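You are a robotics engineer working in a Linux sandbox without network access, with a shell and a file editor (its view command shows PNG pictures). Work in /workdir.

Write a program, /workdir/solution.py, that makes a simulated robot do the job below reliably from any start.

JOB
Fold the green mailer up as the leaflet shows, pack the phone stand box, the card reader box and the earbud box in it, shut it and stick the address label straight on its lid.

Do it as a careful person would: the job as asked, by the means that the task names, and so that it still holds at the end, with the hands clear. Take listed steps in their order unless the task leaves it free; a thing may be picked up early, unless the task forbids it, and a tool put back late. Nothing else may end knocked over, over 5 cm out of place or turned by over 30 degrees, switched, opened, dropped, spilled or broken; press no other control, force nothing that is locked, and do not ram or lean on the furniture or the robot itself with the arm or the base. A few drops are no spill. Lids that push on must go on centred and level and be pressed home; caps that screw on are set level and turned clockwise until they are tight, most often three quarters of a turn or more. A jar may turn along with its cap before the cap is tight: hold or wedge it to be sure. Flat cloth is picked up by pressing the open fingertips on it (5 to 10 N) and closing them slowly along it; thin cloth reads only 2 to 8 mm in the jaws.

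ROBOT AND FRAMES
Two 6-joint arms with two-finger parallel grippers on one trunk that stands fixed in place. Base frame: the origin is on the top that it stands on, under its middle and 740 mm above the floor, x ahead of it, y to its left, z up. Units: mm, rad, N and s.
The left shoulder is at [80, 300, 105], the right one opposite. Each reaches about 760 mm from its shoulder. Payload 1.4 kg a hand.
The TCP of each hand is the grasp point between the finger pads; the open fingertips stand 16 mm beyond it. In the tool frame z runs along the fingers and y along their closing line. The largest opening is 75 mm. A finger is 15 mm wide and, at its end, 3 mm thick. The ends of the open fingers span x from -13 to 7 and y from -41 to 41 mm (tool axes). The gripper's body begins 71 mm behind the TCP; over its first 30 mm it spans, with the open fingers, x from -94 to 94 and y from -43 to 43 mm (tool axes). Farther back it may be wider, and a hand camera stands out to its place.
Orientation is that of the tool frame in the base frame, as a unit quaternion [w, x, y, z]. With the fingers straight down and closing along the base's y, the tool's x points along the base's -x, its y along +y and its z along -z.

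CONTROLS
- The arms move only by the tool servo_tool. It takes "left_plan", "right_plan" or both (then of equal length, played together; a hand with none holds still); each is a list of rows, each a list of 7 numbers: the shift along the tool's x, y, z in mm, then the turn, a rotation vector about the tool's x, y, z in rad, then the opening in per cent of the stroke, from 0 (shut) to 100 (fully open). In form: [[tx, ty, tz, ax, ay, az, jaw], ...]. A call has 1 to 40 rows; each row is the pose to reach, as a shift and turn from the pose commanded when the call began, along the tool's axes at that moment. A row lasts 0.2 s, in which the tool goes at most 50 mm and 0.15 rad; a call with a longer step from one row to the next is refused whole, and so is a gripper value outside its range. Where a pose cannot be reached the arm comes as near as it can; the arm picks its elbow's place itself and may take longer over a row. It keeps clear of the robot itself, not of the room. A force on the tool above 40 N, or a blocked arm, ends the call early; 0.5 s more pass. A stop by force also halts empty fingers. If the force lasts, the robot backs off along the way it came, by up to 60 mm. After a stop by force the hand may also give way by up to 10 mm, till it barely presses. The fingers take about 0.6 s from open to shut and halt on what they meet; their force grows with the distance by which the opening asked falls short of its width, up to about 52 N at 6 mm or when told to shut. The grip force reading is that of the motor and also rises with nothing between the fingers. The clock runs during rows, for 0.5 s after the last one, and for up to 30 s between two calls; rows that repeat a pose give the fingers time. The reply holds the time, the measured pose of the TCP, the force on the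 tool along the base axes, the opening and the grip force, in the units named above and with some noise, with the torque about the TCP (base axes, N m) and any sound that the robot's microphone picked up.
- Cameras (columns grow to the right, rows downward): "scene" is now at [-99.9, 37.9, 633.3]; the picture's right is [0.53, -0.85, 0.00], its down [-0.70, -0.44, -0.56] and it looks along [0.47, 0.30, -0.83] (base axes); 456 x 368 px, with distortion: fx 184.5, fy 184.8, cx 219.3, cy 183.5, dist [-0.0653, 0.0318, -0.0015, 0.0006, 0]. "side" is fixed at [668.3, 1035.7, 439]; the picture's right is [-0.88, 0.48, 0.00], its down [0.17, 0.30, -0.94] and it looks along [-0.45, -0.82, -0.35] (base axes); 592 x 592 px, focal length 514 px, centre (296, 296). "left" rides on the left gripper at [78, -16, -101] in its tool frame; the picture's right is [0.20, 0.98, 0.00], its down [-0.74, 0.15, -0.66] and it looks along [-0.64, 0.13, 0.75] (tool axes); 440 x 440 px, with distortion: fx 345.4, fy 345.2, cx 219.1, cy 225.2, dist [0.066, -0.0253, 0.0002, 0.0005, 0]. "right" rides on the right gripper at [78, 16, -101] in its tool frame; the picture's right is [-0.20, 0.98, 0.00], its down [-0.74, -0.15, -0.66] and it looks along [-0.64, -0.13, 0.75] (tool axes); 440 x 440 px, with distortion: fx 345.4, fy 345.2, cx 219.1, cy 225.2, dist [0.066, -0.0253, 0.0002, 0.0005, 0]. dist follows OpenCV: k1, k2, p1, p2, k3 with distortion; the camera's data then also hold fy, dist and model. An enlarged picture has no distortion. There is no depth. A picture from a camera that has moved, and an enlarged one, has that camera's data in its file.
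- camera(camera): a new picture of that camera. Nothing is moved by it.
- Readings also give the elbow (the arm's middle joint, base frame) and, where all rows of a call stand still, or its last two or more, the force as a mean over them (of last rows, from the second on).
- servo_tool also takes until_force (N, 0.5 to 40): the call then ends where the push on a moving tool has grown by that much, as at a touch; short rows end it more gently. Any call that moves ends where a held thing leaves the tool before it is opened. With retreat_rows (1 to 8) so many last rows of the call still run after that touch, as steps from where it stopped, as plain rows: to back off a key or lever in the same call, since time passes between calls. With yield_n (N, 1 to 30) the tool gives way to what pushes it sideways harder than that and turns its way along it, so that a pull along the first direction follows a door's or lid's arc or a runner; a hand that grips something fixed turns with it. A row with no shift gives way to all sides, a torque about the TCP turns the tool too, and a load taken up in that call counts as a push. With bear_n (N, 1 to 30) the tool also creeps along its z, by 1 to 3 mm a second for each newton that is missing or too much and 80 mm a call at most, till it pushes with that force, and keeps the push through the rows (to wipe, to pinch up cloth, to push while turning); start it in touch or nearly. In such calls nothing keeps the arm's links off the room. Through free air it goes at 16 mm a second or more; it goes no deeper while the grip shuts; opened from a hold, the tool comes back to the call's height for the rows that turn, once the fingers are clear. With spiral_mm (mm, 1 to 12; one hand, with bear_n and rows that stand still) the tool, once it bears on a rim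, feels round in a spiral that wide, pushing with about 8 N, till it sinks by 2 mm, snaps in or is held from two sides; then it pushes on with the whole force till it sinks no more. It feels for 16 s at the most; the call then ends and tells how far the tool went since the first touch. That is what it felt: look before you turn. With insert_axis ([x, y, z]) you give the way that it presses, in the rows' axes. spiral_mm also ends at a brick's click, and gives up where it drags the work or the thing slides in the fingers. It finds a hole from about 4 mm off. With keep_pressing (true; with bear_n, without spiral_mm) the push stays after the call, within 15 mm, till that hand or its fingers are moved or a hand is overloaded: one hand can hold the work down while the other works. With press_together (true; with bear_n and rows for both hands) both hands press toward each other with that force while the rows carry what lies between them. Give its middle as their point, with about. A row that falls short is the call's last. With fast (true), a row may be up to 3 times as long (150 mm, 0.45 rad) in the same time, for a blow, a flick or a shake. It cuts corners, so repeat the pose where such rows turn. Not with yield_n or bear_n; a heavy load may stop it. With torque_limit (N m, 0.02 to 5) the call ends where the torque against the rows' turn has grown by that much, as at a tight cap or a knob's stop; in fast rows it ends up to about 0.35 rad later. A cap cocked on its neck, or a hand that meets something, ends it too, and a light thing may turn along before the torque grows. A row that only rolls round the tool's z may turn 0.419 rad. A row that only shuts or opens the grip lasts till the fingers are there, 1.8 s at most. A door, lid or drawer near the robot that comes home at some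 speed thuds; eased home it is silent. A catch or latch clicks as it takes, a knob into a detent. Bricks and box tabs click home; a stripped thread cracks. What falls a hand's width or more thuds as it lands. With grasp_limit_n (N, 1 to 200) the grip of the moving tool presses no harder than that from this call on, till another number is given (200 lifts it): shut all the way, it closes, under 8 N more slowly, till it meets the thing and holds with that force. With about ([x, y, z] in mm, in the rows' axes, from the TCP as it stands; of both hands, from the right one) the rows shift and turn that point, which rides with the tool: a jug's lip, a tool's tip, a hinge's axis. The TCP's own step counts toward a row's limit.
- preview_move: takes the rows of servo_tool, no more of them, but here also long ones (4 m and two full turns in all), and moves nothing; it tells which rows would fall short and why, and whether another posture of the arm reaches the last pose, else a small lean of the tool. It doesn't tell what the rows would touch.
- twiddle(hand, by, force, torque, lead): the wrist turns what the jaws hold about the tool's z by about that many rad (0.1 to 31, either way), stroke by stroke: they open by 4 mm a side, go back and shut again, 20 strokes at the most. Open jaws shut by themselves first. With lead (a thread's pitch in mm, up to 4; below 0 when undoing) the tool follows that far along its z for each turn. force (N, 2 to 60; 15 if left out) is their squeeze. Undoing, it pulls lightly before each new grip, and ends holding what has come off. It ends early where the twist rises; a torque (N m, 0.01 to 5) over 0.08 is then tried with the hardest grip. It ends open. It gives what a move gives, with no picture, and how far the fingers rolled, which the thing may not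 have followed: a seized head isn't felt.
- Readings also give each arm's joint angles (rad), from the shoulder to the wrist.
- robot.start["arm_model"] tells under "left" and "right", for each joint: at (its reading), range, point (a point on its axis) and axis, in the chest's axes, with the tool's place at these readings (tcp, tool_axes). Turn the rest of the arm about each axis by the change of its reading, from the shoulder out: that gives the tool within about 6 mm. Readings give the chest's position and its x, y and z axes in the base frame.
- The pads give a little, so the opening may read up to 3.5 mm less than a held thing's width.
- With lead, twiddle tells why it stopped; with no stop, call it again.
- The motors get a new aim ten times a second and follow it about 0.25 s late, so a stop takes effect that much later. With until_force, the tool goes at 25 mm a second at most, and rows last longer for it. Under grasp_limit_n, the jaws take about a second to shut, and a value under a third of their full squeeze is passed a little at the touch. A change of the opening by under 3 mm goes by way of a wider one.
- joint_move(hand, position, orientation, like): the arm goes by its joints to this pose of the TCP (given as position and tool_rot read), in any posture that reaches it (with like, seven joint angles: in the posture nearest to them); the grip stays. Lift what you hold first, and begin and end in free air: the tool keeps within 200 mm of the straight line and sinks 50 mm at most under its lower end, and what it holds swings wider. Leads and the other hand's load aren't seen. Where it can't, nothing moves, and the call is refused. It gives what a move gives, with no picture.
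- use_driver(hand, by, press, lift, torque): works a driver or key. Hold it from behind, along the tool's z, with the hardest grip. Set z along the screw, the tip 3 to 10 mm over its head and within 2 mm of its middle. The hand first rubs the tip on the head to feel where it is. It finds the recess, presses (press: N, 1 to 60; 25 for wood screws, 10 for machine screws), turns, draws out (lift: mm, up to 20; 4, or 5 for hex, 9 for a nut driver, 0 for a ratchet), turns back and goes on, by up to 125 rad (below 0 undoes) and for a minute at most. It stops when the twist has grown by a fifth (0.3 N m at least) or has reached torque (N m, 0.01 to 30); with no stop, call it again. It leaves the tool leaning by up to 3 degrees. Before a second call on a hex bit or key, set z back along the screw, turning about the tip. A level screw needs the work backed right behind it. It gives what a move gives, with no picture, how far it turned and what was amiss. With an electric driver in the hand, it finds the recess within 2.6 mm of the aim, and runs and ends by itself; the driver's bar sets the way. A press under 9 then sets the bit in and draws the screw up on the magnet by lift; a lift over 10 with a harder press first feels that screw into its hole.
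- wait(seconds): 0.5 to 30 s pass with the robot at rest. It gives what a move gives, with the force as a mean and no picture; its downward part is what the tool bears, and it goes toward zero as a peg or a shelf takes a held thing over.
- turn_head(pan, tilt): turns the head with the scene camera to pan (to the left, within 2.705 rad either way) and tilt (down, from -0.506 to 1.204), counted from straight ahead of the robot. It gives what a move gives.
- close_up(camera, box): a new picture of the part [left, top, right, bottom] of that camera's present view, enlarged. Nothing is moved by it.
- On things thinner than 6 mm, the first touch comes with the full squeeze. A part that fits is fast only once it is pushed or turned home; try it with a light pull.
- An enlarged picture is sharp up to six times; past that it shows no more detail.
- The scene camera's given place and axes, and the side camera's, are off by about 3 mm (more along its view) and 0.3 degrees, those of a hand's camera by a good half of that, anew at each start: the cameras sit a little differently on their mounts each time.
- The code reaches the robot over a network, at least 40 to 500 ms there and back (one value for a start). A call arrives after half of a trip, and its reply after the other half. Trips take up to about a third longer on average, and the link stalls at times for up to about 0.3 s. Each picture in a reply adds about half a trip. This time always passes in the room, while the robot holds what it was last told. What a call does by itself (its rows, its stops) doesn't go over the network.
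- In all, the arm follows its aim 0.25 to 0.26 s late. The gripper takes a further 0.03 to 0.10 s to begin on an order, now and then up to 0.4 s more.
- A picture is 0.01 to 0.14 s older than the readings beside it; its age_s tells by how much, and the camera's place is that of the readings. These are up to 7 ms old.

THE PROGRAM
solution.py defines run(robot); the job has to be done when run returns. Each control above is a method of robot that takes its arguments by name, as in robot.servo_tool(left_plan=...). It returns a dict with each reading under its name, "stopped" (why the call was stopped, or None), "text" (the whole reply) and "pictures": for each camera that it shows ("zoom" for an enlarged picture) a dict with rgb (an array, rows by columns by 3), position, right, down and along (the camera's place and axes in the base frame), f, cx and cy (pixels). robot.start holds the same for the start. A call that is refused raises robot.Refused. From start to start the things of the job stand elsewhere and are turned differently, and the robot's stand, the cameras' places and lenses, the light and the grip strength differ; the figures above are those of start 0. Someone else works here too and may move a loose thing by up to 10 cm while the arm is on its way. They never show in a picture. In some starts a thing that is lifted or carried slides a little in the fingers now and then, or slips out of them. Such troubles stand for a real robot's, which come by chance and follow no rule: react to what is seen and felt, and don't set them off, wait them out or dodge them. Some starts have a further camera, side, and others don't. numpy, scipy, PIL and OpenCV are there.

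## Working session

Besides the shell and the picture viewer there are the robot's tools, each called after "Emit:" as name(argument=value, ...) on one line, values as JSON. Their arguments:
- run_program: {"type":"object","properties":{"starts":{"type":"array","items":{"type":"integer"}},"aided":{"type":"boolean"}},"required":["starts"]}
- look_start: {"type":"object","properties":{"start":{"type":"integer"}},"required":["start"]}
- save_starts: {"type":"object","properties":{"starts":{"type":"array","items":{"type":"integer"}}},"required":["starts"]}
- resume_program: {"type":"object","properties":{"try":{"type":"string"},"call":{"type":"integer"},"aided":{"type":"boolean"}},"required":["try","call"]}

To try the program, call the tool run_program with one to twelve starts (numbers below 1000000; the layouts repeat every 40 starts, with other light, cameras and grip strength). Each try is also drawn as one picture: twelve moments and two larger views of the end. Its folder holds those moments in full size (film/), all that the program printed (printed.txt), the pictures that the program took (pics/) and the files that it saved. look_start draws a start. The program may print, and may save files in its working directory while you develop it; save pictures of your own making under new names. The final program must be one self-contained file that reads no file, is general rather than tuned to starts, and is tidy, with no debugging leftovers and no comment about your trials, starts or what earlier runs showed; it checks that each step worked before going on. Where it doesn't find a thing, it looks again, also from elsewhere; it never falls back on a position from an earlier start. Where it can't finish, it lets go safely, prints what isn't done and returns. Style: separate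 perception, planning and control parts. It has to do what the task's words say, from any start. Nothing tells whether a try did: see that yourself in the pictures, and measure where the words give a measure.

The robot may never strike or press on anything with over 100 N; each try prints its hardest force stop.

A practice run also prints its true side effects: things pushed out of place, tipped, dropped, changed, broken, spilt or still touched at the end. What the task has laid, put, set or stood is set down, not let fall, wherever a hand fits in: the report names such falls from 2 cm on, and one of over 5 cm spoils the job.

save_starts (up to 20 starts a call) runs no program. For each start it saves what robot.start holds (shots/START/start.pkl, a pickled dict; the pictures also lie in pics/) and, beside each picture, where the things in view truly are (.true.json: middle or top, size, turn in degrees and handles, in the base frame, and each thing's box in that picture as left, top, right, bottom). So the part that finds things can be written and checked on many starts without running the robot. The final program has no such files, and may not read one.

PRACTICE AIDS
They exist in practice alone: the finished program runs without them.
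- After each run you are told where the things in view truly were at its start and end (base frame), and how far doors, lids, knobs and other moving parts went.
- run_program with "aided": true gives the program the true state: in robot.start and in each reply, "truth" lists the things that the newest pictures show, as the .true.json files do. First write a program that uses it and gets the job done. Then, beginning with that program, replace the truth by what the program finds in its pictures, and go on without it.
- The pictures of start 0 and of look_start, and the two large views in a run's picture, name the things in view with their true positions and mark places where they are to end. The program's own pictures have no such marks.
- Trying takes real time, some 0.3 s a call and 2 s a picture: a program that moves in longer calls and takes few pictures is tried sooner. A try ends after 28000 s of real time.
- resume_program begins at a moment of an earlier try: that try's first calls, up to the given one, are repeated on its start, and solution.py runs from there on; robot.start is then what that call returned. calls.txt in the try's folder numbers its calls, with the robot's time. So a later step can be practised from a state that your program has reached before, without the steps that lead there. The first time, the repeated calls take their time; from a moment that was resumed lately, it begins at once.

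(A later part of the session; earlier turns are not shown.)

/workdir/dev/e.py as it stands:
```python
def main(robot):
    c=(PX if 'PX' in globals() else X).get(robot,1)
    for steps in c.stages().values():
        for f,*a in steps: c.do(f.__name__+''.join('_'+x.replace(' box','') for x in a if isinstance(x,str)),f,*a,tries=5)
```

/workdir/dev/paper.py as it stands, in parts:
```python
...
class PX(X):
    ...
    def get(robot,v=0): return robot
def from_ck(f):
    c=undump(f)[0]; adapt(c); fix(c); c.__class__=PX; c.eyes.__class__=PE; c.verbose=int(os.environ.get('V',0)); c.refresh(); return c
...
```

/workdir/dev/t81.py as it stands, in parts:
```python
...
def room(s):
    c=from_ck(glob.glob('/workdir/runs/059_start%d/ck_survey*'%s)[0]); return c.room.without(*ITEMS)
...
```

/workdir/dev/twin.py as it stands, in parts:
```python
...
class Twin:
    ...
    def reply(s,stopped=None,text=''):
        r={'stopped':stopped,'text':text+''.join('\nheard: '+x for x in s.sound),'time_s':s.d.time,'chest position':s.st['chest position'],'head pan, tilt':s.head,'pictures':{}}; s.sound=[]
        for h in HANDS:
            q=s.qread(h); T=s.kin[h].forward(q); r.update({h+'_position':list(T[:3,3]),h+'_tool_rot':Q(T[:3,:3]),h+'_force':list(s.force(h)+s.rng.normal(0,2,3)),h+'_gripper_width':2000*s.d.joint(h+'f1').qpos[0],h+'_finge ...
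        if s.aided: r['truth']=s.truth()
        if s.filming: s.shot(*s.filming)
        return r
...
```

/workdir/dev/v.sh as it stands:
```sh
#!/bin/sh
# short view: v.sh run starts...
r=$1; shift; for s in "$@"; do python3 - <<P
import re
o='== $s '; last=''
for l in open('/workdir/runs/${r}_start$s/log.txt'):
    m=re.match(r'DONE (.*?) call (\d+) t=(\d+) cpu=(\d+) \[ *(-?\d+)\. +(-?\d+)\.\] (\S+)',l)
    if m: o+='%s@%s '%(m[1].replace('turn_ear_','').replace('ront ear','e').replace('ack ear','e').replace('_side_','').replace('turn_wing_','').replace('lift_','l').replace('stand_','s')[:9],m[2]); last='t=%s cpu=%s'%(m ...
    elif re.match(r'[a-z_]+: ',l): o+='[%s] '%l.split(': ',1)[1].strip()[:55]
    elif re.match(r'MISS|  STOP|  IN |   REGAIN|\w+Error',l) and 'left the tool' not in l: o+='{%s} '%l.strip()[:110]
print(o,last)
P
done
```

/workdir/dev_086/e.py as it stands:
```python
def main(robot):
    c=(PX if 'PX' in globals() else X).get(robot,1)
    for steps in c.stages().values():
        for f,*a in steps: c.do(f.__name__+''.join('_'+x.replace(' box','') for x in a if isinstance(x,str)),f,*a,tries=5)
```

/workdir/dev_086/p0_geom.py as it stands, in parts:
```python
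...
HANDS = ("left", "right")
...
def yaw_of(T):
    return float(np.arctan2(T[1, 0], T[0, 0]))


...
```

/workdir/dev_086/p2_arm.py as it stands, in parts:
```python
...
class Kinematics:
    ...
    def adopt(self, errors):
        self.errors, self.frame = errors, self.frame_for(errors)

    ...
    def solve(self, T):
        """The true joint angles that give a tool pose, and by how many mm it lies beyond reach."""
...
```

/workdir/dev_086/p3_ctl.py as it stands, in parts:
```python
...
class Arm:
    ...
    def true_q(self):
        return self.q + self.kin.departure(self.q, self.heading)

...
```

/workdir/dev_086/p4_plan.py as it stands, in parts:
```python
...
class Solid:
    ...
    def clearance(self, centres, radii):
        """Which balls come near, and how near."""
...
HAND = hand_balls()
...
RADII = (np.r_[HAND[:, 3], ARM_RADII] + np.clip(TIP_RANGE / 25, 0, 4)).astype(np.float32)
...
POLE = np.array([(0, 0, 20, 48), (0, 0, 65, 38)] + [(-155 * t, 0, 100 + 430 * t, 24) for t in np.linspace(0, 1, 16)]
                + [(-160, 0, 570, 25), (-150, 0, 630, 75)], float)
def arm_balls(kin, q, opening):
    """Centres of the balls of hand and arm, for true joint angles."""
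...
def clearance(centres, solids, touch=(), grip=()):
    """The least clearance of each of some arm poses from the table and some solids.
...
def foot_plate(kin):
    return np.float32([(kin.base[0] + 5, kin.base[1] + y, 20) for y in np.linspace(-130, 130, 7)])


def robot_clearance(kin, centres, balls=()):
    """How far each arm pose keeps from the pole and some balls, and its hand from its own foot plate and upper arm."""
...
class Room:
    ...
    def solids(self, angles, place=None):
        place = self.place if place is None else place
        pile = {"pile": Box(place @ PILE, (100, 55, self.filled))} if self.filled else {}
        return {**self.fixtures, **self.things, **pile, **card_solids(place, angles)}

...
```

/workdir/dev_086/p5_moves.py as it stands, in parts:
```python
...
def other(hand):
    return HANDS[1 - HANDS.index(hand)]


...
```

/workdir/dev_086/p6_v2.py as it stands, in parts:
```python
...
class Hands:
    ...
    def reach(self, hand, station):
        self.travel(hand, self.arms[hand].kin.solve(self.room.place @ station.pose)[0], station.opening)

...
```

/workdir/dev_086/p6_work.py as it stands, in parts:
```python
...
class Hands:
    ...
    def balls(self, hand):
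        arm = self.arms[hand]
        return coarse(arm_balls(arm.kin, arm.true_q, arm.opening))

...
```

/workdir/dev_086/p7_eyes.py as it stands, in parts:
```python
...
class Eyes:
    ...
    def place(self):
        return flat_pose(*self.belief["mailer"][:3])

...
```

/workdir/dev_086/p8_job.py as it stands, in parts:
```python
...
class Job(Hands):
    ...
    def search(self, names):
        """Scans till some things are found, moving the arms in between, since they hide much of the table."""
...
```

```bash
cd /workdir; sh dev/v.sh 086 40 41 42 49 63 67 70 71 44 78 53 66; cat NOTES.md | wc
```

```text
== 40 survey@47 [the front panel did not stay folded] [the front panel did not stay folded] [the front panel did not stay folded] lfront@144 settle_in@213 linner-@240 linner+@259 sfront@274 lback@292 sback@293 fe-@315 [no way to do it was found] [no way to do it was found] [no way to do it was found] [no way to do it was found] [no way to do it was found]  t=600 cpu=33
== 41 survey@47 [the front panel did not stay folded] [the front panel did not stay folded] lfront@124 settle_in@339 linner-@359 linner+@378 sfront@393 lback@413 sback@553 [the earbud box is not where it was] fe-@608 be-@645 [the front ear+ panel did not stay folded] fe+@698 be+@720 raise-@748 raise+@775 lock-@837 {STOP stopped in row 33 (right hand): the arm was blocked (upper arm on some} [stopped in row 33 (right hand): the arm was blocked (up] {MISS {'inner+': '26>1'}} {MISS {'inner+': '25>1'}} {MISS {'outer+': '60>40', 'inner+': '78>1', 'wing+': '-4>92', 'inner-': '102>87'}} [the tabs did not click] {MISS {'outer+': '69>40', 'inner+': '85>1', 'wing+': '-5>92', 'inner-': '102>87'}} {MISS {'outer+': '66>51', 'inner+': '89>3', 'wing+': '-5>92', 'inner-': '102>87'}} [the tabs did not click] [no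 way to do it was found] [no way to do it was found]  t=1496 cpu=73
== 42 survey@47 [the front panel did not stay folded] lfront@100 [the phone stand box is not where it was] settle_in@181 linner-@200 linner+@219 sfront@234 lback@254 [right hand out of reach, approached as far as the arm c] [right hand out of reach, approached as far as the arm c] [the front wall was not gripped] [right hand out of reach, approached as far as the arm c] [the front wall was not gripped]  t=509 cpu=18
== 49 survey@47 lfront@77 settle_in@147 linner-@166 linner+@185 sfront@200 lback@219 sback@314 fe-@340 [no way to do it was found] [no way to do it was found] [no way to do it was found] [no way to do it was found] [no way to do it was found]  t=593 cpu=42
== 63 survey@48 lfront@72 [the phone stand box is not where it was] settle_in@174 linner-@194 linner+@213 sfront@228 {MISS {'back': '46>24'}} lback@246 [left hand out of reach, approached as far as the arm ca] {MISS {'back': '46>23'}} {MISS {'back': '85>23', 'tuck': '-0>54'}} sback@323 {MISS {'front': '90>108', 'back': '85>9', 'tuck': '-0>54', 'front ear-': '80>-21'}} fe-@353 {MISS {'front ear-': '80>-21', 'back': '85>10', 'tuck': '-0>54', 'back ear-': '80>0'}} be-@377 [the front wall was not gripped] [the front wall was not gripped] [the front wall was not gripped] [the front wall was not gripped] [the front wall was not gripped]  t=750 cpu=71
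== 67 survey@48 lfront@73 [the phone stand box is not where it was] settle_in@155 [the inner- panel did not stay folded] linner-@198 linner+@214 sfront@229 lback@247 sback@248 fe-@273 [no way to do it was found] [no way to do it was found] [no way to do it was found] [no way to do it was found] [no way to do it was found]  t=558 cpu=35
== 70 survey@47 lfront@76 [left hand out of reach, approached as far as the arm ca] [left hand out of reach, approached as far as the arm ca] [left hand out of reach, approached as far as the arm ca] [left hand out of reach, approached as far as the arm ca] [left hand out of reach, approached as far as the arm ca]  t=147 cpu=7
== 71 survey@47 {STOP stopped in row 4 (left hand): the force on the tool passed its limit a} [the front panel did not stay folded] [the front panel did not stay folded] lfront@120 settle_in@240 linner-@260 linner+@279 [the front wall was not gripped] sfront@307 lback@334 sback@335 fe-@360 [no way to do it was found] [no way to do it was found] [no way to do it was found] [no way to do it was found] [no way to do it was found]  t=667 cpu=48
== 44 survey@47 lfront@75 settle_in@76 linner-@95 linner+@114 sfront@129 {MISS {'back': '46>23'}} lback@185 [left hand out of reach, approached as far as the arm ca] [left hand out of reach, approached as far as the arm ca] [the front wall was not gripped] [left hand out of reach, approached as far as the arm ca] sback@241 fe-@265 [no way to do it was found] [no way to do it was found] [no way to do it was found] [no way to do it was found] [no way to do it was found]  t=556 cpu=91
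== 78 survey@47 {STOP stopped in row 2 (right hand): the force on the tool passed its limit} [the front panel did not stay folded] lfront@99 settle_in@100 linner-@130 [the inner+ panel did not stay folded] [the inner+ panel did not stay folded] linner+@211 {MISS {'front ear-': '-18>-1'}} sfront@226 {MISS {'front ear-': '-18>-1'}} lback@257 sback@258 fe-@279 [no way to do it was found] [no way to do it was found] [no way to do it was found] [no way to do it was found] [no way to do it was found]  t=584 cpu=33
== 53 survey@47 [the front panel did not stay folded] [the front panel did not stay folded] [the front panel did not stay folded] [the front panel did not stay folded] [the front panel did not stay folded]  t=78 cpu=6
== 66 survey@49 lfront@78 settle_in@79 linner-@109 linner+@128 sfront@143 [the mailer did not follow] {MISS {'back': '46>24'}} lback@300 {MISS {'front': '88>66', 'back': '85>28', 'front ear-': '-13>23'}} sback@334 [the front wall was not gripped] [the front wall was not gripped] [the front wall was not gripped] [the front wall was not gripped] [the front wall was not gripped]  t=612 cpu=66
     63    1999   12312
```

```bash
cd /workdir/runs; grep -h -A1 "^DONE stand_back\|^DONE raise_side" 086_start41/log.txt | grep DONE | cut -c1-260; grep -h TRUE 086_start41/log.txt | head -2 | cut -c1-260; for d in 08[0-5]*; do echo $d; grep -h TRUE $d/log.txt 2>/dev/null| head -2 | cut -c1-230; done | grep -B1 TRUE | head -30; grep -n "^PLAN" 086_start41/log.txt | tail -16 | cut -c1-120
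```

```text
DONE stand_back call 553 t=913 cpu=34 [363. -81.] -19 front=89 back=90 fe+=-25 inner+=24 fe-=-17 inner-=12
DONE raise_side_- call 748 t=1308 cpu=66 [343.   2.] -5 front=73 back=77 lid=2 fe+=63 be+=82 inner+=23 fe-=82 be-=78 outer-=45 inner-=18
DONE raise_side_+ call 775 t=1362 cpu=69 [343.   3.] -5 front=71 back=77 lid=2 fe+=81 be+=81 outer+=39 inner+=26 fe-=81 be-=79 outer-=44 inner-=22
  TRUE fe+=79 be+=84 outer+=18 fe-=90 be-=90 outer-=90 top-=95 inner-=86
  TRUE front=90 back=85 lid=-2 fe+=87 be+=85 outer+=51 top+=17 inner+=3 wing+=92
080_start25
  TRUE front=85 back=55 fe+=57 be+=35 outer+=12 top+=2 inner+=62 fe-=87 inner-=22
081_start25
  TRUE front=85 back=55 fe+=57 be+=35 outer+=12 top+=2 inner+=62 fe-=87 inner-=22
082_start25
  TRUE front=85 back=55 fe+=57 be+=35 outer+=12 top+=2 inner+=62 fe-=87 inner-=22
083_start25
  TRUE front=85 back=55 fe+=57 be+=35 outer+=12 top+=2 inner+=62 fe-=87 inner-=22
  TRUE fe+=55 be+=81 outer+=12 top+=2 inner+=61 fe-=90 be-=90 outer-=90 top-=82 inner-=97
084_start25
  TRUE front=85 back=55 fe+=57 be+=35 outer+=12 top+=2 inner+=62 fe-=87 inner-=22
  TRUE fe+=56 be+=81 outer+=10 top+=2 inner+=61 fe-=90 be-=90 outer-=90 top-=82 inner-=97
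085_start25
  TRUE front=85 back=55 fe+=57 be+=35 outer+=12 top+=2 inner+=62 fe-=87 inner-=22
  TRUE fe+=51 be+=82 outer+=10 top+=2 inner+=61 fe-=90 be-=90 outer-=90 top-=80 inner-=99
71:PLAN left 0.7 b0 d66 -> b61 d32 
83:PLAN right 0.3 b90 d78 -> b90 d78 
93:PLAN right 1.0 b90 d78 -> b90 d78 hold [-88. 149.]b-38 d40
139:PLAN right 1.3 b14 d12 -> b18 d38 hold [ 11. 140.]b-67 d51
173:PLAN right 1.5 b126 d38 -> b78 d25 hold [-0. -1.]b-98 d64
197:PLAN right 1.4 b68 d51 -> b63 d25 hold [-0. -1.]b-98 d64
218:PLAN left 1.8 b-131 d64 -> b-65 d64 hold [ -0. -29.]b90 d51
242:PLAN left 1.0 b-90 d51 -> b-67 d51 hold [ -0. -29.]b98 d64
256:PLAN left 1.0 b-54 d38 -> b-63 d25 hold [  0. -29.]b72 d77
273:PLAN right 0.8 b131 d64 -> b90 d38 hold [-0. 19.]b-98 d64
292:PLAN left 0.5 b-72 d38 -> b-78 d25 hold [ 24. -19.]b144 d77
317:PLAN left 1.3 b145 d25 -> b180 d42 hold [-36. 105.]b-169 d52
367:PLAN left 0.5 b-90 d38 -> b-94 d25 hold [ -0. -19.]b90 d51
373:PLAN left 1.4 b-90 d38 -> b-94 d25 hold [ 25. -19.]b72 d77
406:PLAN right 1.2 b-143 d22 -> b180 d42 hold [ -0. -19.]b90 d51
451:PLAN right 1.6 b-144 d23 -> b180 d42 hold [ 24. -20.]b131 d64
```

```bash
cd /workdir/runs; awk '/^DONE raise_side_\+/{f=1} f{print} /^DONE lock_side_-/{exit}' 086_start41/log.txt | grep -v "see[0-9]" | cut -c1-170 | sed -n '2,50p'; ls 086_start41/*.pkl | grep -v "/v[0-9]" | sed 's/.*\///' | tr '\n' ' '
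```

```text
  astride [72 27 27] e [-3  2 -1] f0 l0.0 w45.0 g0 [ 9 -5  0] M[ 0 -3] y0 t0 be+=85
  grip [62 26 28] e [1 1 0] f0 l0.0 w1.9 g52 [ 8 -4  0] M[-1 -2] y0 t0 front=90 fe+=85 be+=85 outer+=36 fe-=86
  slide [-76  33  29] e [-137    8    1] f0 l0.0 w1.9 g52 [-3  4  0] M[-11  19] y-36 t1 front=90 fe+=85 be+=85 outer+=36 fe-=86
PLAN left 1.3 b145 d25 -> b180 d42 hold [-36. 105.]b-169 d52
  astride [-36 105  47] e [0 0 2] f0 l0.0 w30.1 g0 [0 0 3] M[0 1] y0 t0 fe+=86 be+=85 inner+=25 inner-=19
  grip [-36 103  46] e [-1 -2  0] f0 l0.0 w2.4 g52 [-2  3  0] M[ 1 -2] y0 t0 fe+=86 inner+=25 inner-=19
  down [-36 103  46] e [-10  -2   7] f0 l0.0 w2.4 g52 [-2  3  0] M[ 1 -2] y0 t0 fe+=86 inner+=25 be-=78 outer-=42 inner-=19
  near [ -26 -188   63] e [-2 -1  1] f0 l0.0 w24.0 g0 [4 6 0] M[ 0 -1] y0 t0 fe+=86 be-=78 inner-=19
   [ -24 -172   70] e [0 2 0] f3 l-1.7 w24.0 g0 [-4 -7 -1] M[ 0 -2] y0 t0 fe+=86 be-=78 outer-=44 inner-=19
   [ -24 -117   99] e [0 1 1] f2 l-0.6 w26.8 g0 [-4 -6  0] M[5 2] y3 t0 fe+=85 be+=84 be-=87 outer-=80 top-=2 inner-=19
  down [-26 109  36] e [ 0  4 -3] f0 l0.0 w2.2 g52 [-1  3 12] M[7 2] y3 t0 be+=83 outer+=7 fe-=89 be-=89 outer-=79 top-=2 inner-=19 wing-=-2
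   [-27 -90  97] e [-3 -4  2] f0 l3.9 w40.1 g0 [-5 -5  2] M[6 3] y3 t0 be+=84 outer+=7 fe-=90 be-=90 outer-=90 top-=8 inner-=33 wing-=-4
   [-29 -78  90] e [-5 -4  4] f3 l4.9 w48.7 g1 [-4 -5  4] M[6 3] y3 t0 be+=84 outer+=7 fe-=90 be-=90 outer-=90 top-=14 inner-=50 wing-=-4
   [-26 -70  73] e [-2 -2  0] f6 l-0.5 w47.7 g1 [-5 -2  3] M[6 3] y3 t0 be+=84 outer+=8 fe-=90 be-=90 outer-=90 top-=14 inner-=85 wing-=-3
   [-25 -71  61] e [-1 -4 -1] f6 l-2.3 w41.5 g1 [-4 -1  3] M[6 3] y3 t0 be+=84 outer+=8 fe-=90 be-=90 outer-=90 top-=14 inner-=107 wing-=-3
   [-27 -74  53] e [-3 -3  2] f5 l-0.6 w35.0 g1 [-3  0  2] M[6 3] y3 t0 be+=84 outer+=9 fe-=90 be-=90 outer-=90 top-=13 inner-=119 wing-=-3
   [-26 -82  46] e [-2 -5  2] f5 l-2.9 w26.4 g1 [-4  1  2] M[6 3] y3 t0 be+=84 outer+=10 fe-=90 be-=90 outer-=90 top-=12 inner-=137 wing-=-2
   [-26 -87  43] e [-2 -1  5] f3 l0.1 w18.0 g6 [0 0 7] M[6 3] y3 t0 be+=84 outer+=11 fe-=90 be-=90 outer-=90 top-=22 inner-=136 wing-=-2
  squeeze [-29 -91  42] e [-5  3  7] f0 l0.0 w16.5 g12 [2 0 3] M[5 2] y2 t0 be+=84 outer+=11 fe-=90 be-=90 outer-=90 top-=30 inner-=133 wing-=-2 Y80.09 z9.31
  squeeze [-29 -99  25] e [-4  1  2] f14 l200.0 w17.6 g4 [-2 -1  9] M[2 1] y1 t0 fe+=79 be+=83 outer+=10 fe-=90 be-=90 outer-=90 top-=43 inner-=127 Y87.33 z6.38
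  squeeze [-28 -98  25] e [-4  1  1] f14 l5.0 w14.3 g4 [-1  0  9] M[2 1] y1 t0 fe+=79 be+=83 outer+=10 fe-=90 be-=90 outer-=90 top-=48 inner-=125 Y89.98 z5.51
  squeeze [ -26 -100   21] e [-1  0 -2] f26 l5.0 w10.2 g4 [ 4  1 16] M[2 1] y1 t0 fe+=79 be+=83 outer+=10 fe-=90 be-=90 outer-=90 top-=56 inner-=122 Y94.94 z4.38
  squeeze [ -24 -100   17] e [ 0  0 -6] f38 l5.0 w8.7 g22 [ 1  1 20] M[2 1] y1 t0 fe+=79 be+=83 outer+=12 fe-=90 be-=90 outer-=90 top-=60 inner-=120 Y96.87 z3.93
  squeeze [-22 -99  13] e [  3   1 -10] f50 l5.0 w8.7 g23 [-6 -1 23] M[2 1] y1 t0 fe+=79 be+=84 outer+=12 fe-=90 be-=90 outer-=90 top-=61 inner-=119 Y96.83 z3.85
  squeeze [-22 -99  13] e [  3   1 -10] f58 l5.0 w8.7 g23 [-6 -1 27] M[3 2] y1 t0 fe+=79 be+=84 outer+=14 fe-=90 be-=90 outer-=90 top-=62 inner-=118 Y96.89 z3.74
  squeeze [-21 -99  11] e [  4   1 -12] f60 l4.0 w8.7 g23 [-4  0 31] M[4 1] y1 t0 fe+=79 be+=84 outer+=16 inner+=24 fe-=90 be-=90 outer-=90 top-=66 inner-=114 Y96.91 z3.3
  squeeze [-20 -97  11] e [  4   2 -12] f60 l200.0 w19.6 g0 [-2  0 29] M[4 1] y1 t3 fe+=79 be+=84 outer+=16 inner+=24 fe-=90 be-=90 outer-=90 top-=70 inner-=106 Y93.16 z3
  squeeze [-27 -99  21] e [-2  1 -2] f14 l200.0 w17.3 g0 [3 3 6] M[4 1] y1 t2 fe+=79 be+=84 outer+=18 inner+=24 fe-=90 be-=90 outer-=90 top-=70 inner-=107 Y93.19 z3.10
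  squeeze [-27 -99  21] e [-2  0 -2] f14 l4.0 w8.6 g34 [-3 -1 11] M[5 2] y0 t0 fe+=79 be+=84 outer+=18 inner+=24 fe-=90 be-=90 outer-=90 top-=68 inner-=112 Y96.91 z3.03
  squeeze [-26 -99  20] e [-1  1 -3] f26 l4.0 w8.6 g34 [-2 -1 16] M[5 2] y0 t0 fe+=79 be+=84 outer+=18 inner+=24 fe-=90 be-=90 outer-=90 top-=69 inner-=111 Y96.90 z3.01
  squeeze [-23 -99  17] e [ 2  1 -6] f38 l4.0 w8.6 g34 [ 0  0 21] M[5 2] y0 t0 fe+=79 be+=84 outer+=18 inner+=24 fe-=90 be-=90 outer-=90 top-=69 inner-=111 Y96.90 z3.01
  squeeze [-20 -98  13] e [  5   2 -10] f50 l4.0 w8.6 g34 [-4 -1 22] M[5 2] y0 t0 fe+=79 be+=84 outer+=18 inner+=24 fe-=90 be-=90 outer-=90 top-=69 inner-=111 Y96.90 z3.0
  squeeze [-19 -98  10] e [  6   2 -13] f62 l4.0 w8.6 g34 [ 4  1 26] M[5 2] y0 t0 fe+=79 be+=84 outer+=18 inner+=24 fe-=90 be-=90 outer-=90 top-=69 inner-=111 Y96.90 z3.0
  squeeze [-19 -98  10] e [  6   2 -14] f70 l4.0 w8.6 g34 [-4  1 33] M[5 2] y0 t0 fe+=79 be+=84 outer+=18 inner+=24 fe-=90 be-=90 outer-=90 top-=69 inner-=111 Y96.89 z3.0
  squeeze [-18 -97   9] e [  6   3 -14] f73 l3.0 w8.6 g34 [ 4  1 33] M[5 2] y0 t0 fe+=79 be+=84 outer+=18 inner+=24 fe-=90 be-=90 outer-=90 top-=69 inner-=111 Y96.88 z2.9
  SOUND heard: click, click
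  squeeze [-17 -98   6] e [  8   2 -17] f73 l200.0 w19.7 g0 [-2  1 29] M[6 2] y0 t4 fe+=79 be+=84 outer+=18 inner+=24 fe-=90 be-=90 outer-=90 top-=95 inner-=85 Y96.80 z0.
  TRUE fe+=79 be+=84 outer+=18 fe-=90 be-=90 outer-=90 top-=95 inner-=86
  IN
DONE lock_side_- call 837 t=1496 cpu=73 [327.  28.] 139 front=91 back=89 lid=2 fe+=80 be+=81 outer+=27 inner+=23 fe-=90 be-=90 outer-=88 top-=81 inner-=99
bad_1013.pkl bad_1021.pkl bad_1026.pkl bad_557.pkl bad_65.pkl bad_672.pkl bad_853.pkl bad_94.pkl bad_955.pkl ck_lift_back_704.7.pkl ck_lift_front_243.9.pkl ck_lift_inner+_593.2.pkl ck_lift_inner-_560.0.pkl ck_lock_side_-_1495.7.pkl ck_raise_side_+_1361.6.pkl ck_raise_side_-_1308.0.pkl ck_settle_in_520.5.pkl ck_stand_back_913.3.pkl ck_stand_front_640.1.pkl ck_survey_72.8.pkl ck_turn_ear_back_ear+_1257.4.pkl ck_turn_ear_back_ear-_1099.9.pkl ck_turn_ear_front_ear+_1204.5.pkl ck_turn_ear_front_ear-_1017.9.pkl 
```

```bash
cd /workdir/dev; sed -n 367,373p ../runs/086_start41/log.txt | cut -c1-220; cat > /tmp/a.py <<'E'
from paper import *
np.set_printoptions(suppress=True,precision=0,linewidth=200)
for f in ('086_start41/bad_853.pkl','086_start70/bad_79.pkl'):
    c=from_ck('/workdir/runs/'+f); print(f,c.room.place[:2,3],np.degrees(yaw_of(c.room.place)))
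    for h in HANDS:
        a=c.arms[h]; B=arm_balls(a.kin,a.true_q[None],a.opening)
        print(h,np.degrees(a.q),a.tip,'elbow',B[0,-5],{n:round(float(clearance(B,{n:s},('table',))[0])) for n,s in c.room.solids(c.angles).items() if clearance(B,{n:s},('table',))[0]<20},'rob',robot_clearance(a.kin,B,[c.balls(other(h))]))
    print({n:s.middle for n,s in {**c.room.things,**c.room.fixtures}.items() if 'wall' not in n})
    print(c.arms.reply['text'][:500])
E
PYTHONPATH=. python3 /tmp/a.py; grep -h "out of reach" ../runs/086_start{70,42,44,63}/log.txt 2>/dev/null | cut -c1-330;  for s in 70 42 44 63; do grep -h "out of reach" ../runs/086_start$s/log.txt | sed 's/out of reach, approached as far as the arm can//' | cut -c1-230; done
```

```text
PLAN left 0.5 b-90 d38 -> b-94 d25 hold [ -0. -19.]b90 d51
  STOP stopped in row 33 (right hand): the arm was blocked (upper arm on some
lock_side: stopped in row 33 (right hand): the arm was blocked (upper arm on something outside); the commanded pose is now the measured one
  at call 853
   see99 scene True 151/196 err [1 2] 0.3 t0 0.6s lid=2~2(10) inner-=99~5(86)
   see100 scene True 169/219 err [1 2] 0.3 t0 0.1s lid=2~2(10) inner-=99~5(86)
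PLAN left 1.4 b-90 d38 -> b-94 d25 hold [ 25. -19.]b72 d77
settle_in: left hand out of reach, approached as far as the arm can: row 20 (row 20: the arm would meet the other arm; short by 17.0 mm and 0.052 rad)
settle_in: left hand out of reach, approached as far as the arm can: row 1 (row 1: the arm would meet the robot's body; short by 14.0 mm and 0.017 rad)
settle_in: left hand out of reach, approached as far as the arm can: row 1 (row 1: the arm would meet the robot's body; short by 10.0 mm and 0.017 rad)
settle_in: left hand out of reach, approached as far as the arm can: row 36 (row 36: the arm can't take that pose from this posture; short by 19.0 mm and 0.052 rad)
settle_in: left hand out of reach, approached as far as the arm can: row 20 (row 20: the arm is stretched; short by 14.0 mm and 0.052 rad)
stand_back: right hand out of reach, approached as far as the arm can: row 30 (row 30: the arm would meet the robot's body; short by 6.0 mm and 0.052 rad)
stand_back: right hand out of reach, approached as far as the arm can: row 6 (row 6: the arm would meet the robot's body; short by 12.0 mm and 0.035 rad)
stand_back: right hand out of reach, approached as far as the arm can: row 9 (row 9: the arm is stretched; short by 33.0 mm and 0.105 rad)
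stand_back: left hand out of reach, approached as far as the arm can: row 10 (row 10: the arm would meet the robot's body; short by 10.0 mm and 0.105 rad)
stand_back: left hand out of reach, approached as far as the arm can: row 16 (row 16: the arm would meet the robot's body; short by 8.0 mm and 0.14 rad)
stand_back: left hand out of reach, approached as far as the arm can: row 39 (row 39: the arm would meet the robot's body; short by 4.0 mm and 0.035 rad)
stand_back: left hand out of reach, approached as far as the arm can: row 1 (row 1: the arm would meet the robot's body; short by 5.0 mm and 0.017 rad)
settle_in: left hand : row 20 (row 20: the arm would meet the other arm; short by 17.0 mm and 0.052 rad)
settle_in: left hand : row 1 (row 1: the arm would meet the robot's body; short by 14.0 mm and 0.017 rad)
settle_in: left hand : row 1 (row 1: the arm would meet the robot's body; short by 10.0 mm and 0.017 rad)
settle_in: left hand : row 36 (row 36: the arm can't take that pose from this posture; short by 19.0 mm and 0.052 rad)
settle_in: left hand : row 20 (row 20: the arm is stretched; short by 14.0 mm and 0.052 rad)
stand_back: right hand : row 30 (row 30: the arm would meet the robot's body; short by 6.0 mm and 0.052 rad)
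stand_back: right hand : row 6 (row 6: the arm would meet the robot's body; short by 12.0 mm and 0.035 rad)
stand_back: right hand : row 9 (row 9: the arm is stretched; short by 33.0 mm and 0.105 rad)
stand_back: left hand : row 10 (row 10: the arm would meet the robot's body; short by 10.0 mm and 0.105 rad)
stand_back: left hand : row 16 (row 16: the arm would meet the robot's body; short by 8.0 mm and 0.14 rad)
stand_back: left hand : row 39 (row 39: the arm would meet the robot's body; short by 4.0 mm and 0.035 rad)
stand_back: left hand : row 1 (row 1: the arm would meet the robot's body; short by 5.0 mm and 0.017 rad)Traceback (most recent call last):
  File "/tmp/a.py", line 1, in <module>
    from paper import *
  File "/workdir/dev/paper.py", line 2, in <module>
    from lib2 import *
  File "/workdir/dev/lib2.py", line 2, in <module>
    for _f in ('p0_geom','p1_see','p2_arm','p4_plan','p5_moves','p3_ctl','p7_eyes','p6_work','p8_job','dbg','x'): exec(compile(open(f'/workdir/dev/{_f}.py').read(),_f,'exec'))
                                                                                                                  ~~~~^^^^^^^^^^^^^^^^^^^^^^^^^^^^^^^^^^^^^^^^^^^^^^^^^^^^^^^^^
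  File "p0_geom", line 7, in <module>
    return T
    ^^^^^^
ModuleNotFoundError: No module named 'cv2'
```

```bash
cd /workdir/dev; echo 'cd /workdir/dev; OMP_NUM_THREADS=1 PYTHONPATH=/workdir/dev:$PYTHONPATH python3 "$@"' > /tmp/py; sh /tmp/py /tmp/a.py; sed -n '850,856p' ../runs/086_start41/calls.txt | cut -c1-100; grep -n "why" -A12 lib2.py | head -30
```

```text
086_start41/bad_853.pkl [322. -21.] 20.1704694678701
left [22.  6. 51. 35. 90. -2.] [492. 121. 500.] elbow [100. 286. 365.] {} rob [161.]
right [ 37.  75.   1.  89.  57. -53.] [448.  72.  43.] elbow [ 287. -137.  176.] {'lid': -41, 'tuck': -33, 'wing-': -42} rob [161.]
{'phone stand box': array([ 405., -340.,    8.]), 'card reader box': array([ 76., 675.,   8.]), 'earbud box': array([ 409., -280.,   10.]), 'feeder': array([ 24., 506.,  38.]), 'label': array([ 58., 492.,  75.]), 'leaflet': array([-174.,  260.,   90.])}
time_s: 1545.9
left_position: [486.1, 128.0, 498.0]
left_tool_rot: [0.682, 0.148, 0.705, -0.124]
left_force: [0.1, 0.2, -0.7]
left_moment: [0.0, 0.03, 0.01]
left_gripper_width: 31.8
left_finger_force: 0.1
left_joint angles: [0.386, 0.106, 0.0, 0.89, 0.613, 1.569, -0.028]
left_elbow: [104.7, 281.1, 371.4]
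right_position: [446.2, 71.7, 58.1]
right_tool_rot: [-0.161, 0.701, -0.643, -0.263]
right_force: [-2.7, -2.9, 0.7]
right_moment: [-0.01, 0.0, 0.04]
right_gripper_width: 0.1
right_finger_force: 4
086_start70/bad_79.pkl [254. 230.] 11.467142643449636
left [77. 46. 55. 54. 85. -8.] [ 171. -219.   44.] elbow [105.  92. 284.] {} rob [0.]
right [ 34. -12.  74.  60.  89.   0.] [ 353. -108.  341.] elbow [  45. -317.  364.] {} rob [0.]
{'phone stand box': array([ 159., -231.,    8.]), 'card reader box': array([  61., -162.,    8.]), 'earbud box': array([146., -20.,  10.]), 'feeder': array([ 22., 492.,  38.]), 'label': array([ 59., 494.,  75.]), 'leaflet': array([-190.,  172.,   90.])}
time_s: 154.5
left_position: [167.5, -211.3, 61.7]
left_tool_rot: [0.15, 0.665, 0.715, -0.155]
left_force: [-0.3, -1.4, -3.1]
left_moment: [0.1, 0.01, 0.03]
left_gripper_width: 67.2
left_finger_force: 0.1
left_joint angles: [1.347, 0.806, 0.0, 0.963, 0.946, 1.485, -0.133]
left_elbow: [105.4, 94.7, 288.5]
left hand out of reach, approached as far as the arm can: row 20 (row 20: the arm would meet the other arm; short by 17.0 mm and 0.052 rad)
right_position: [335.5, -109.8, 365.6]
right_tool_rot:
850 1528.5 s camera
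851 1528.8 s close_up
852 1538.1 s servo_tool
853 1545.9 s servo_tool
854 1547.8 s servo_tool
855 1548.0 s close_up
856 1553.0 s servo_tool
26:def why(r,hand,st,balls=()):
27-    """prints where a chain gets stuck and what blocks the survivors"""
28-    c=r.chain(hand,st,balls)
29-    if np.isfinite(c): print('  ok',hand,'%.1f'%c,bdr(st[len(st)//2].pose)); return
30-    k=r.stuck; s=st[k]; which=r.trail[-1][0] if k and s.keep else np.flatnonzero(np.isfinite(s.bias)); kin=r.kins[hand]
31-    T=r.place_at(s)@s.poses[which]; q=kin.solve(T)[0]; ok=(kin.slack(T)>.04)&(np.abs(q[:,4]-np.pi/2)<1.35); o=[]
32-    if ok.any():
33-        C=arm_balls(kin,q[ok],s.opening); W={n:clearance(C,{n:v},('table',*s.touch),s.grip) for n,v in r.solids(s.angles,s.place).items()}
34-        W['table']=clearance(C,{},s.touch); W['robot']=robot_clearance(kin,C,balls); M=np.array(list(W.values())); best=np.argsort(-M.min(0))[:2]
35-        o=[(bdr(s.poses[which[ok]][i]),list(W)[M[:,i].argmin()],round(float(M[:,i].min()),1)) for i in best]
36-    print('  stuck',hand,k,'/',len(st),s.tag,'n',len(which),'reach',int(ok.sum()),o)
```

```bash
cd /workdir/dev; cat > /tmp/a.py <<'E'
from paper import *
np.set_printoptions(suppress=True,precision=0,linewidth=200)
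c=from_ck('/workdir/runs/086_start41/bad_853.pkl'); a=c.arms['right']; q=a.kin.solve(a.pose)[0]; print(np.degrees(q),clearance(arm_balls(a.kin,q[None],0),c.room.solids(c.angles)),np.degrees(a.kin.low),np.degrees(a.kin.high))
for f in sorted(glob.glob('/workdir/runs/0[78]*/bad_*.pkl')):
    try: c=from_ck(f)
    except Exception as e: continue
    m=re.search(r'(left|right) hand out of reach.*would meet the (\S+)',c.arms.reply.get('text',''))
    if not m: continue
    h=m[1]; a=c.arms[h]; B=arm_balls(a.kin,a.true_q[None],a.opening); b=B[0]
    kin0=copy.copy(a.kin); kin0.adopt(0*a.kin.errors); b=arm_balls(kin0,a.q,a.opening)
    def near(P,r,sel=slice(None)):
        d=np.linalg.norm(b[sel,None]-P[None],axis=2)-RADII[sel,None]-r; i,j=np.unravel_index(d.argmin(),d.shape); return '%.0f(b%d %s)'%(d.min(),i-len(HAND),b[i])
    o=c.arms[other(h)].kin; own=slice(0,len(HAND)+13)
    print(f[14:-4],h,m[2],'pole',near(POLE[:,:3],POLE[:,3]),'own',near(a.kin.base[None],0,own),'plate',near(foot_plate(a.kin),0,own).split('(')[0],'oth',near(o.base[None],0),'rob',robot_clearance(a.kin,B,[c.balls(other(h))]))
E
sh /tmp/py /tmp/a.py
```

```text
[ 37.  64.  26.  78.  56. -54.] [-20.] [-148.  -88.    2.  -88.    2. -118.] [173. 118. 175.  88. 178. 118.]
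086_start42/bad_275 right robot's pole 14(b10 [  9.  39. 267.]) own 301(b0 [74. 25. 96.]) plate 185 oth 83(b-1 [ 50. 191. 105.]) rob [23.]
086_start42/bad_290 right robot's pole 3(b10 [ -2.  40. 254.]) own 308(b0 [60. 31. 75.]) plate 184 oth 81(b-15 [ 63. 202. 108.]) rob [11.]
086_start44/bad_188 left robot's pole 26(b10 [ 22. -38. 274.]) own 304(b0 [ 94. -26. 115.]) plate 196 oth 83(b-1 [  63. -191.  106.]) rob [22.]
086_start44/bad_202 left robot's pole 26(b10 [ 27. -40. 253.]) own 307(b12 [ 33.  29. 316.]) plate 205 oth 65(b-1 [  76. -211.  109.]) rob [20.]
086_start44/bad_229 left robot's pole 30(b11 [ 27. -16. 291.]) own 313(b12 [ 31.  22. 318.]) plate 210 oth 66(b-1 [  74. -209.  109.]) rob [24.]
086_start63/bad_255 left robot's pole -1(b-16 [40. 37. 60.]) own 96(b0 [109. 196.  70.]) plate 45 oth 314(b-70 [ 58.  31. 101.]) rob [4.]
086_start70/bad_115 left robot's pole 72(b0 [ 96. -58. 143.]) own 324(b12 [ 59.  24. 340.]) plate 237 oth 47(b-70 [  68. -238.  121.]) rob [4.]
086_start70/bad_79 left other pole 116(b14 [107.  95. 288.]) own 325(b12 [122.  28. 337.]) plate 268 oth 71(b-20 [ 127. -264.  150.]) rob [0.]
086_start70/bad_97 left robot's pole 72(b0 [ 96. -57. 142.]) own 324(b12 [ 58.  24. 340.]) plate 236 oth 48(b-70 [  66. -237.  119.]) rob [6.]
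```

```bash
cd /workdir/runs; for d in 085_start25 086_start4[019] 086_start67 086_start7[18]; do echo $d $(grep -c "see[0-9].*True" $d/log.txt) $(grep "see[0-9].*False" $d/log.txt | awk '{printf "%s:%s:%s ",substr($1,4),substr($2,1,1),$4}'); done; awk '/^DONE lift_front/{f=1} f{print} /^DONE settle_in/{exit}' 086_start41/log.txt | grep believed | cut -c1-60 | tr -s ' '; awk '/^DONE lift_back/{f=1} f{print} /^DONE stand_back/{exit}' 086_start41/log.txt | grep "believed\|DONE" | cut -c1-70 | tr -s ' '
```

```text
085_start25 56 102:l:11/18 121:l:0/4
086_start40 46 36:l:366/416
086_start41 112 36:r:240/274 38:r:167/204 45:l:11/26 47:r:226/260 52:l:214/264 57:r:80/137 58:r:80/137 76:r:194/221 96:s:37/57 104:l:55/80 106:l:91/180 107:l:91/180 114:l:0/1 116:r:184/305 118:r:158/291 119:s:158/291 120:r:158/291 121:r:158/291 122:r:158/291 123:r:158/291 124:s:158/291 125:s:158/291 128:s:39/68 130:s:41/61 131:r:41/61 132:s:41/61 133:r:41/61 136:r:50/100
086_start49 35 25:r:292/355
086_start67 39
086_start71 58 24:r:82/87 49:l:367/414
086_start78 55 45:l:14/21
 phone stand box believed [ 376. -325. 46.] true (array(
 phone stand box believed [ 373. -323. 45.] true (array(
 phone stand box believed [ 375. -324. 45.] true (array(
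 phone stand box believed [ 374. -325. 45.] true (array(
 phone stand box believed [ 377. -324. 45.] true (array(
 phone stand box believed [ 375. -324. 44.] true (array(
 phone stand box believed [ 377. -323. 45.] true (array(
 phone stand box believed [ 376. -324. 45.] true (array(
 phone stand box believed [ 375. -323. 46.] true (array(
 card reader box believed [ 74. 675. 0.] true (array([ 7
 earbud box believed [ 248. -325. 45.] true (array([ 253
DONE lift_back call 413 t=705 cpu=20 [345. 22.] -20 front=90 back=42 
 earbud box believed [ 315. -273. 45.] true (array([ 319., -267., 
 earbud box believed [ 351. -240. 44.] true (array([ 353., -239., 
 earbud box believed [ 367. -202. 44.] true (array([ 369., -200., 
 earbud box believed [ 358. -246. 44.] true (array([ 361., -244., 
 earbud box believed [ 374. -207. 44.] true (array([ 376., -205., 
 phone stand box believed [ 340. -310. 45.] true (array([ 342., -3
 phone stand box believed [ 379. -296. 44.] true (array([ 382., -2
 phone stand box believed [ 349. -322. 44.] true (array([ 351., -3
 phone stand box believed [ 382. -295. 44.] true (array([ 386., -2
DONE stand_back call 553 t=913 cpu=34 [363. -81.] -19 front=89 back=90
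```

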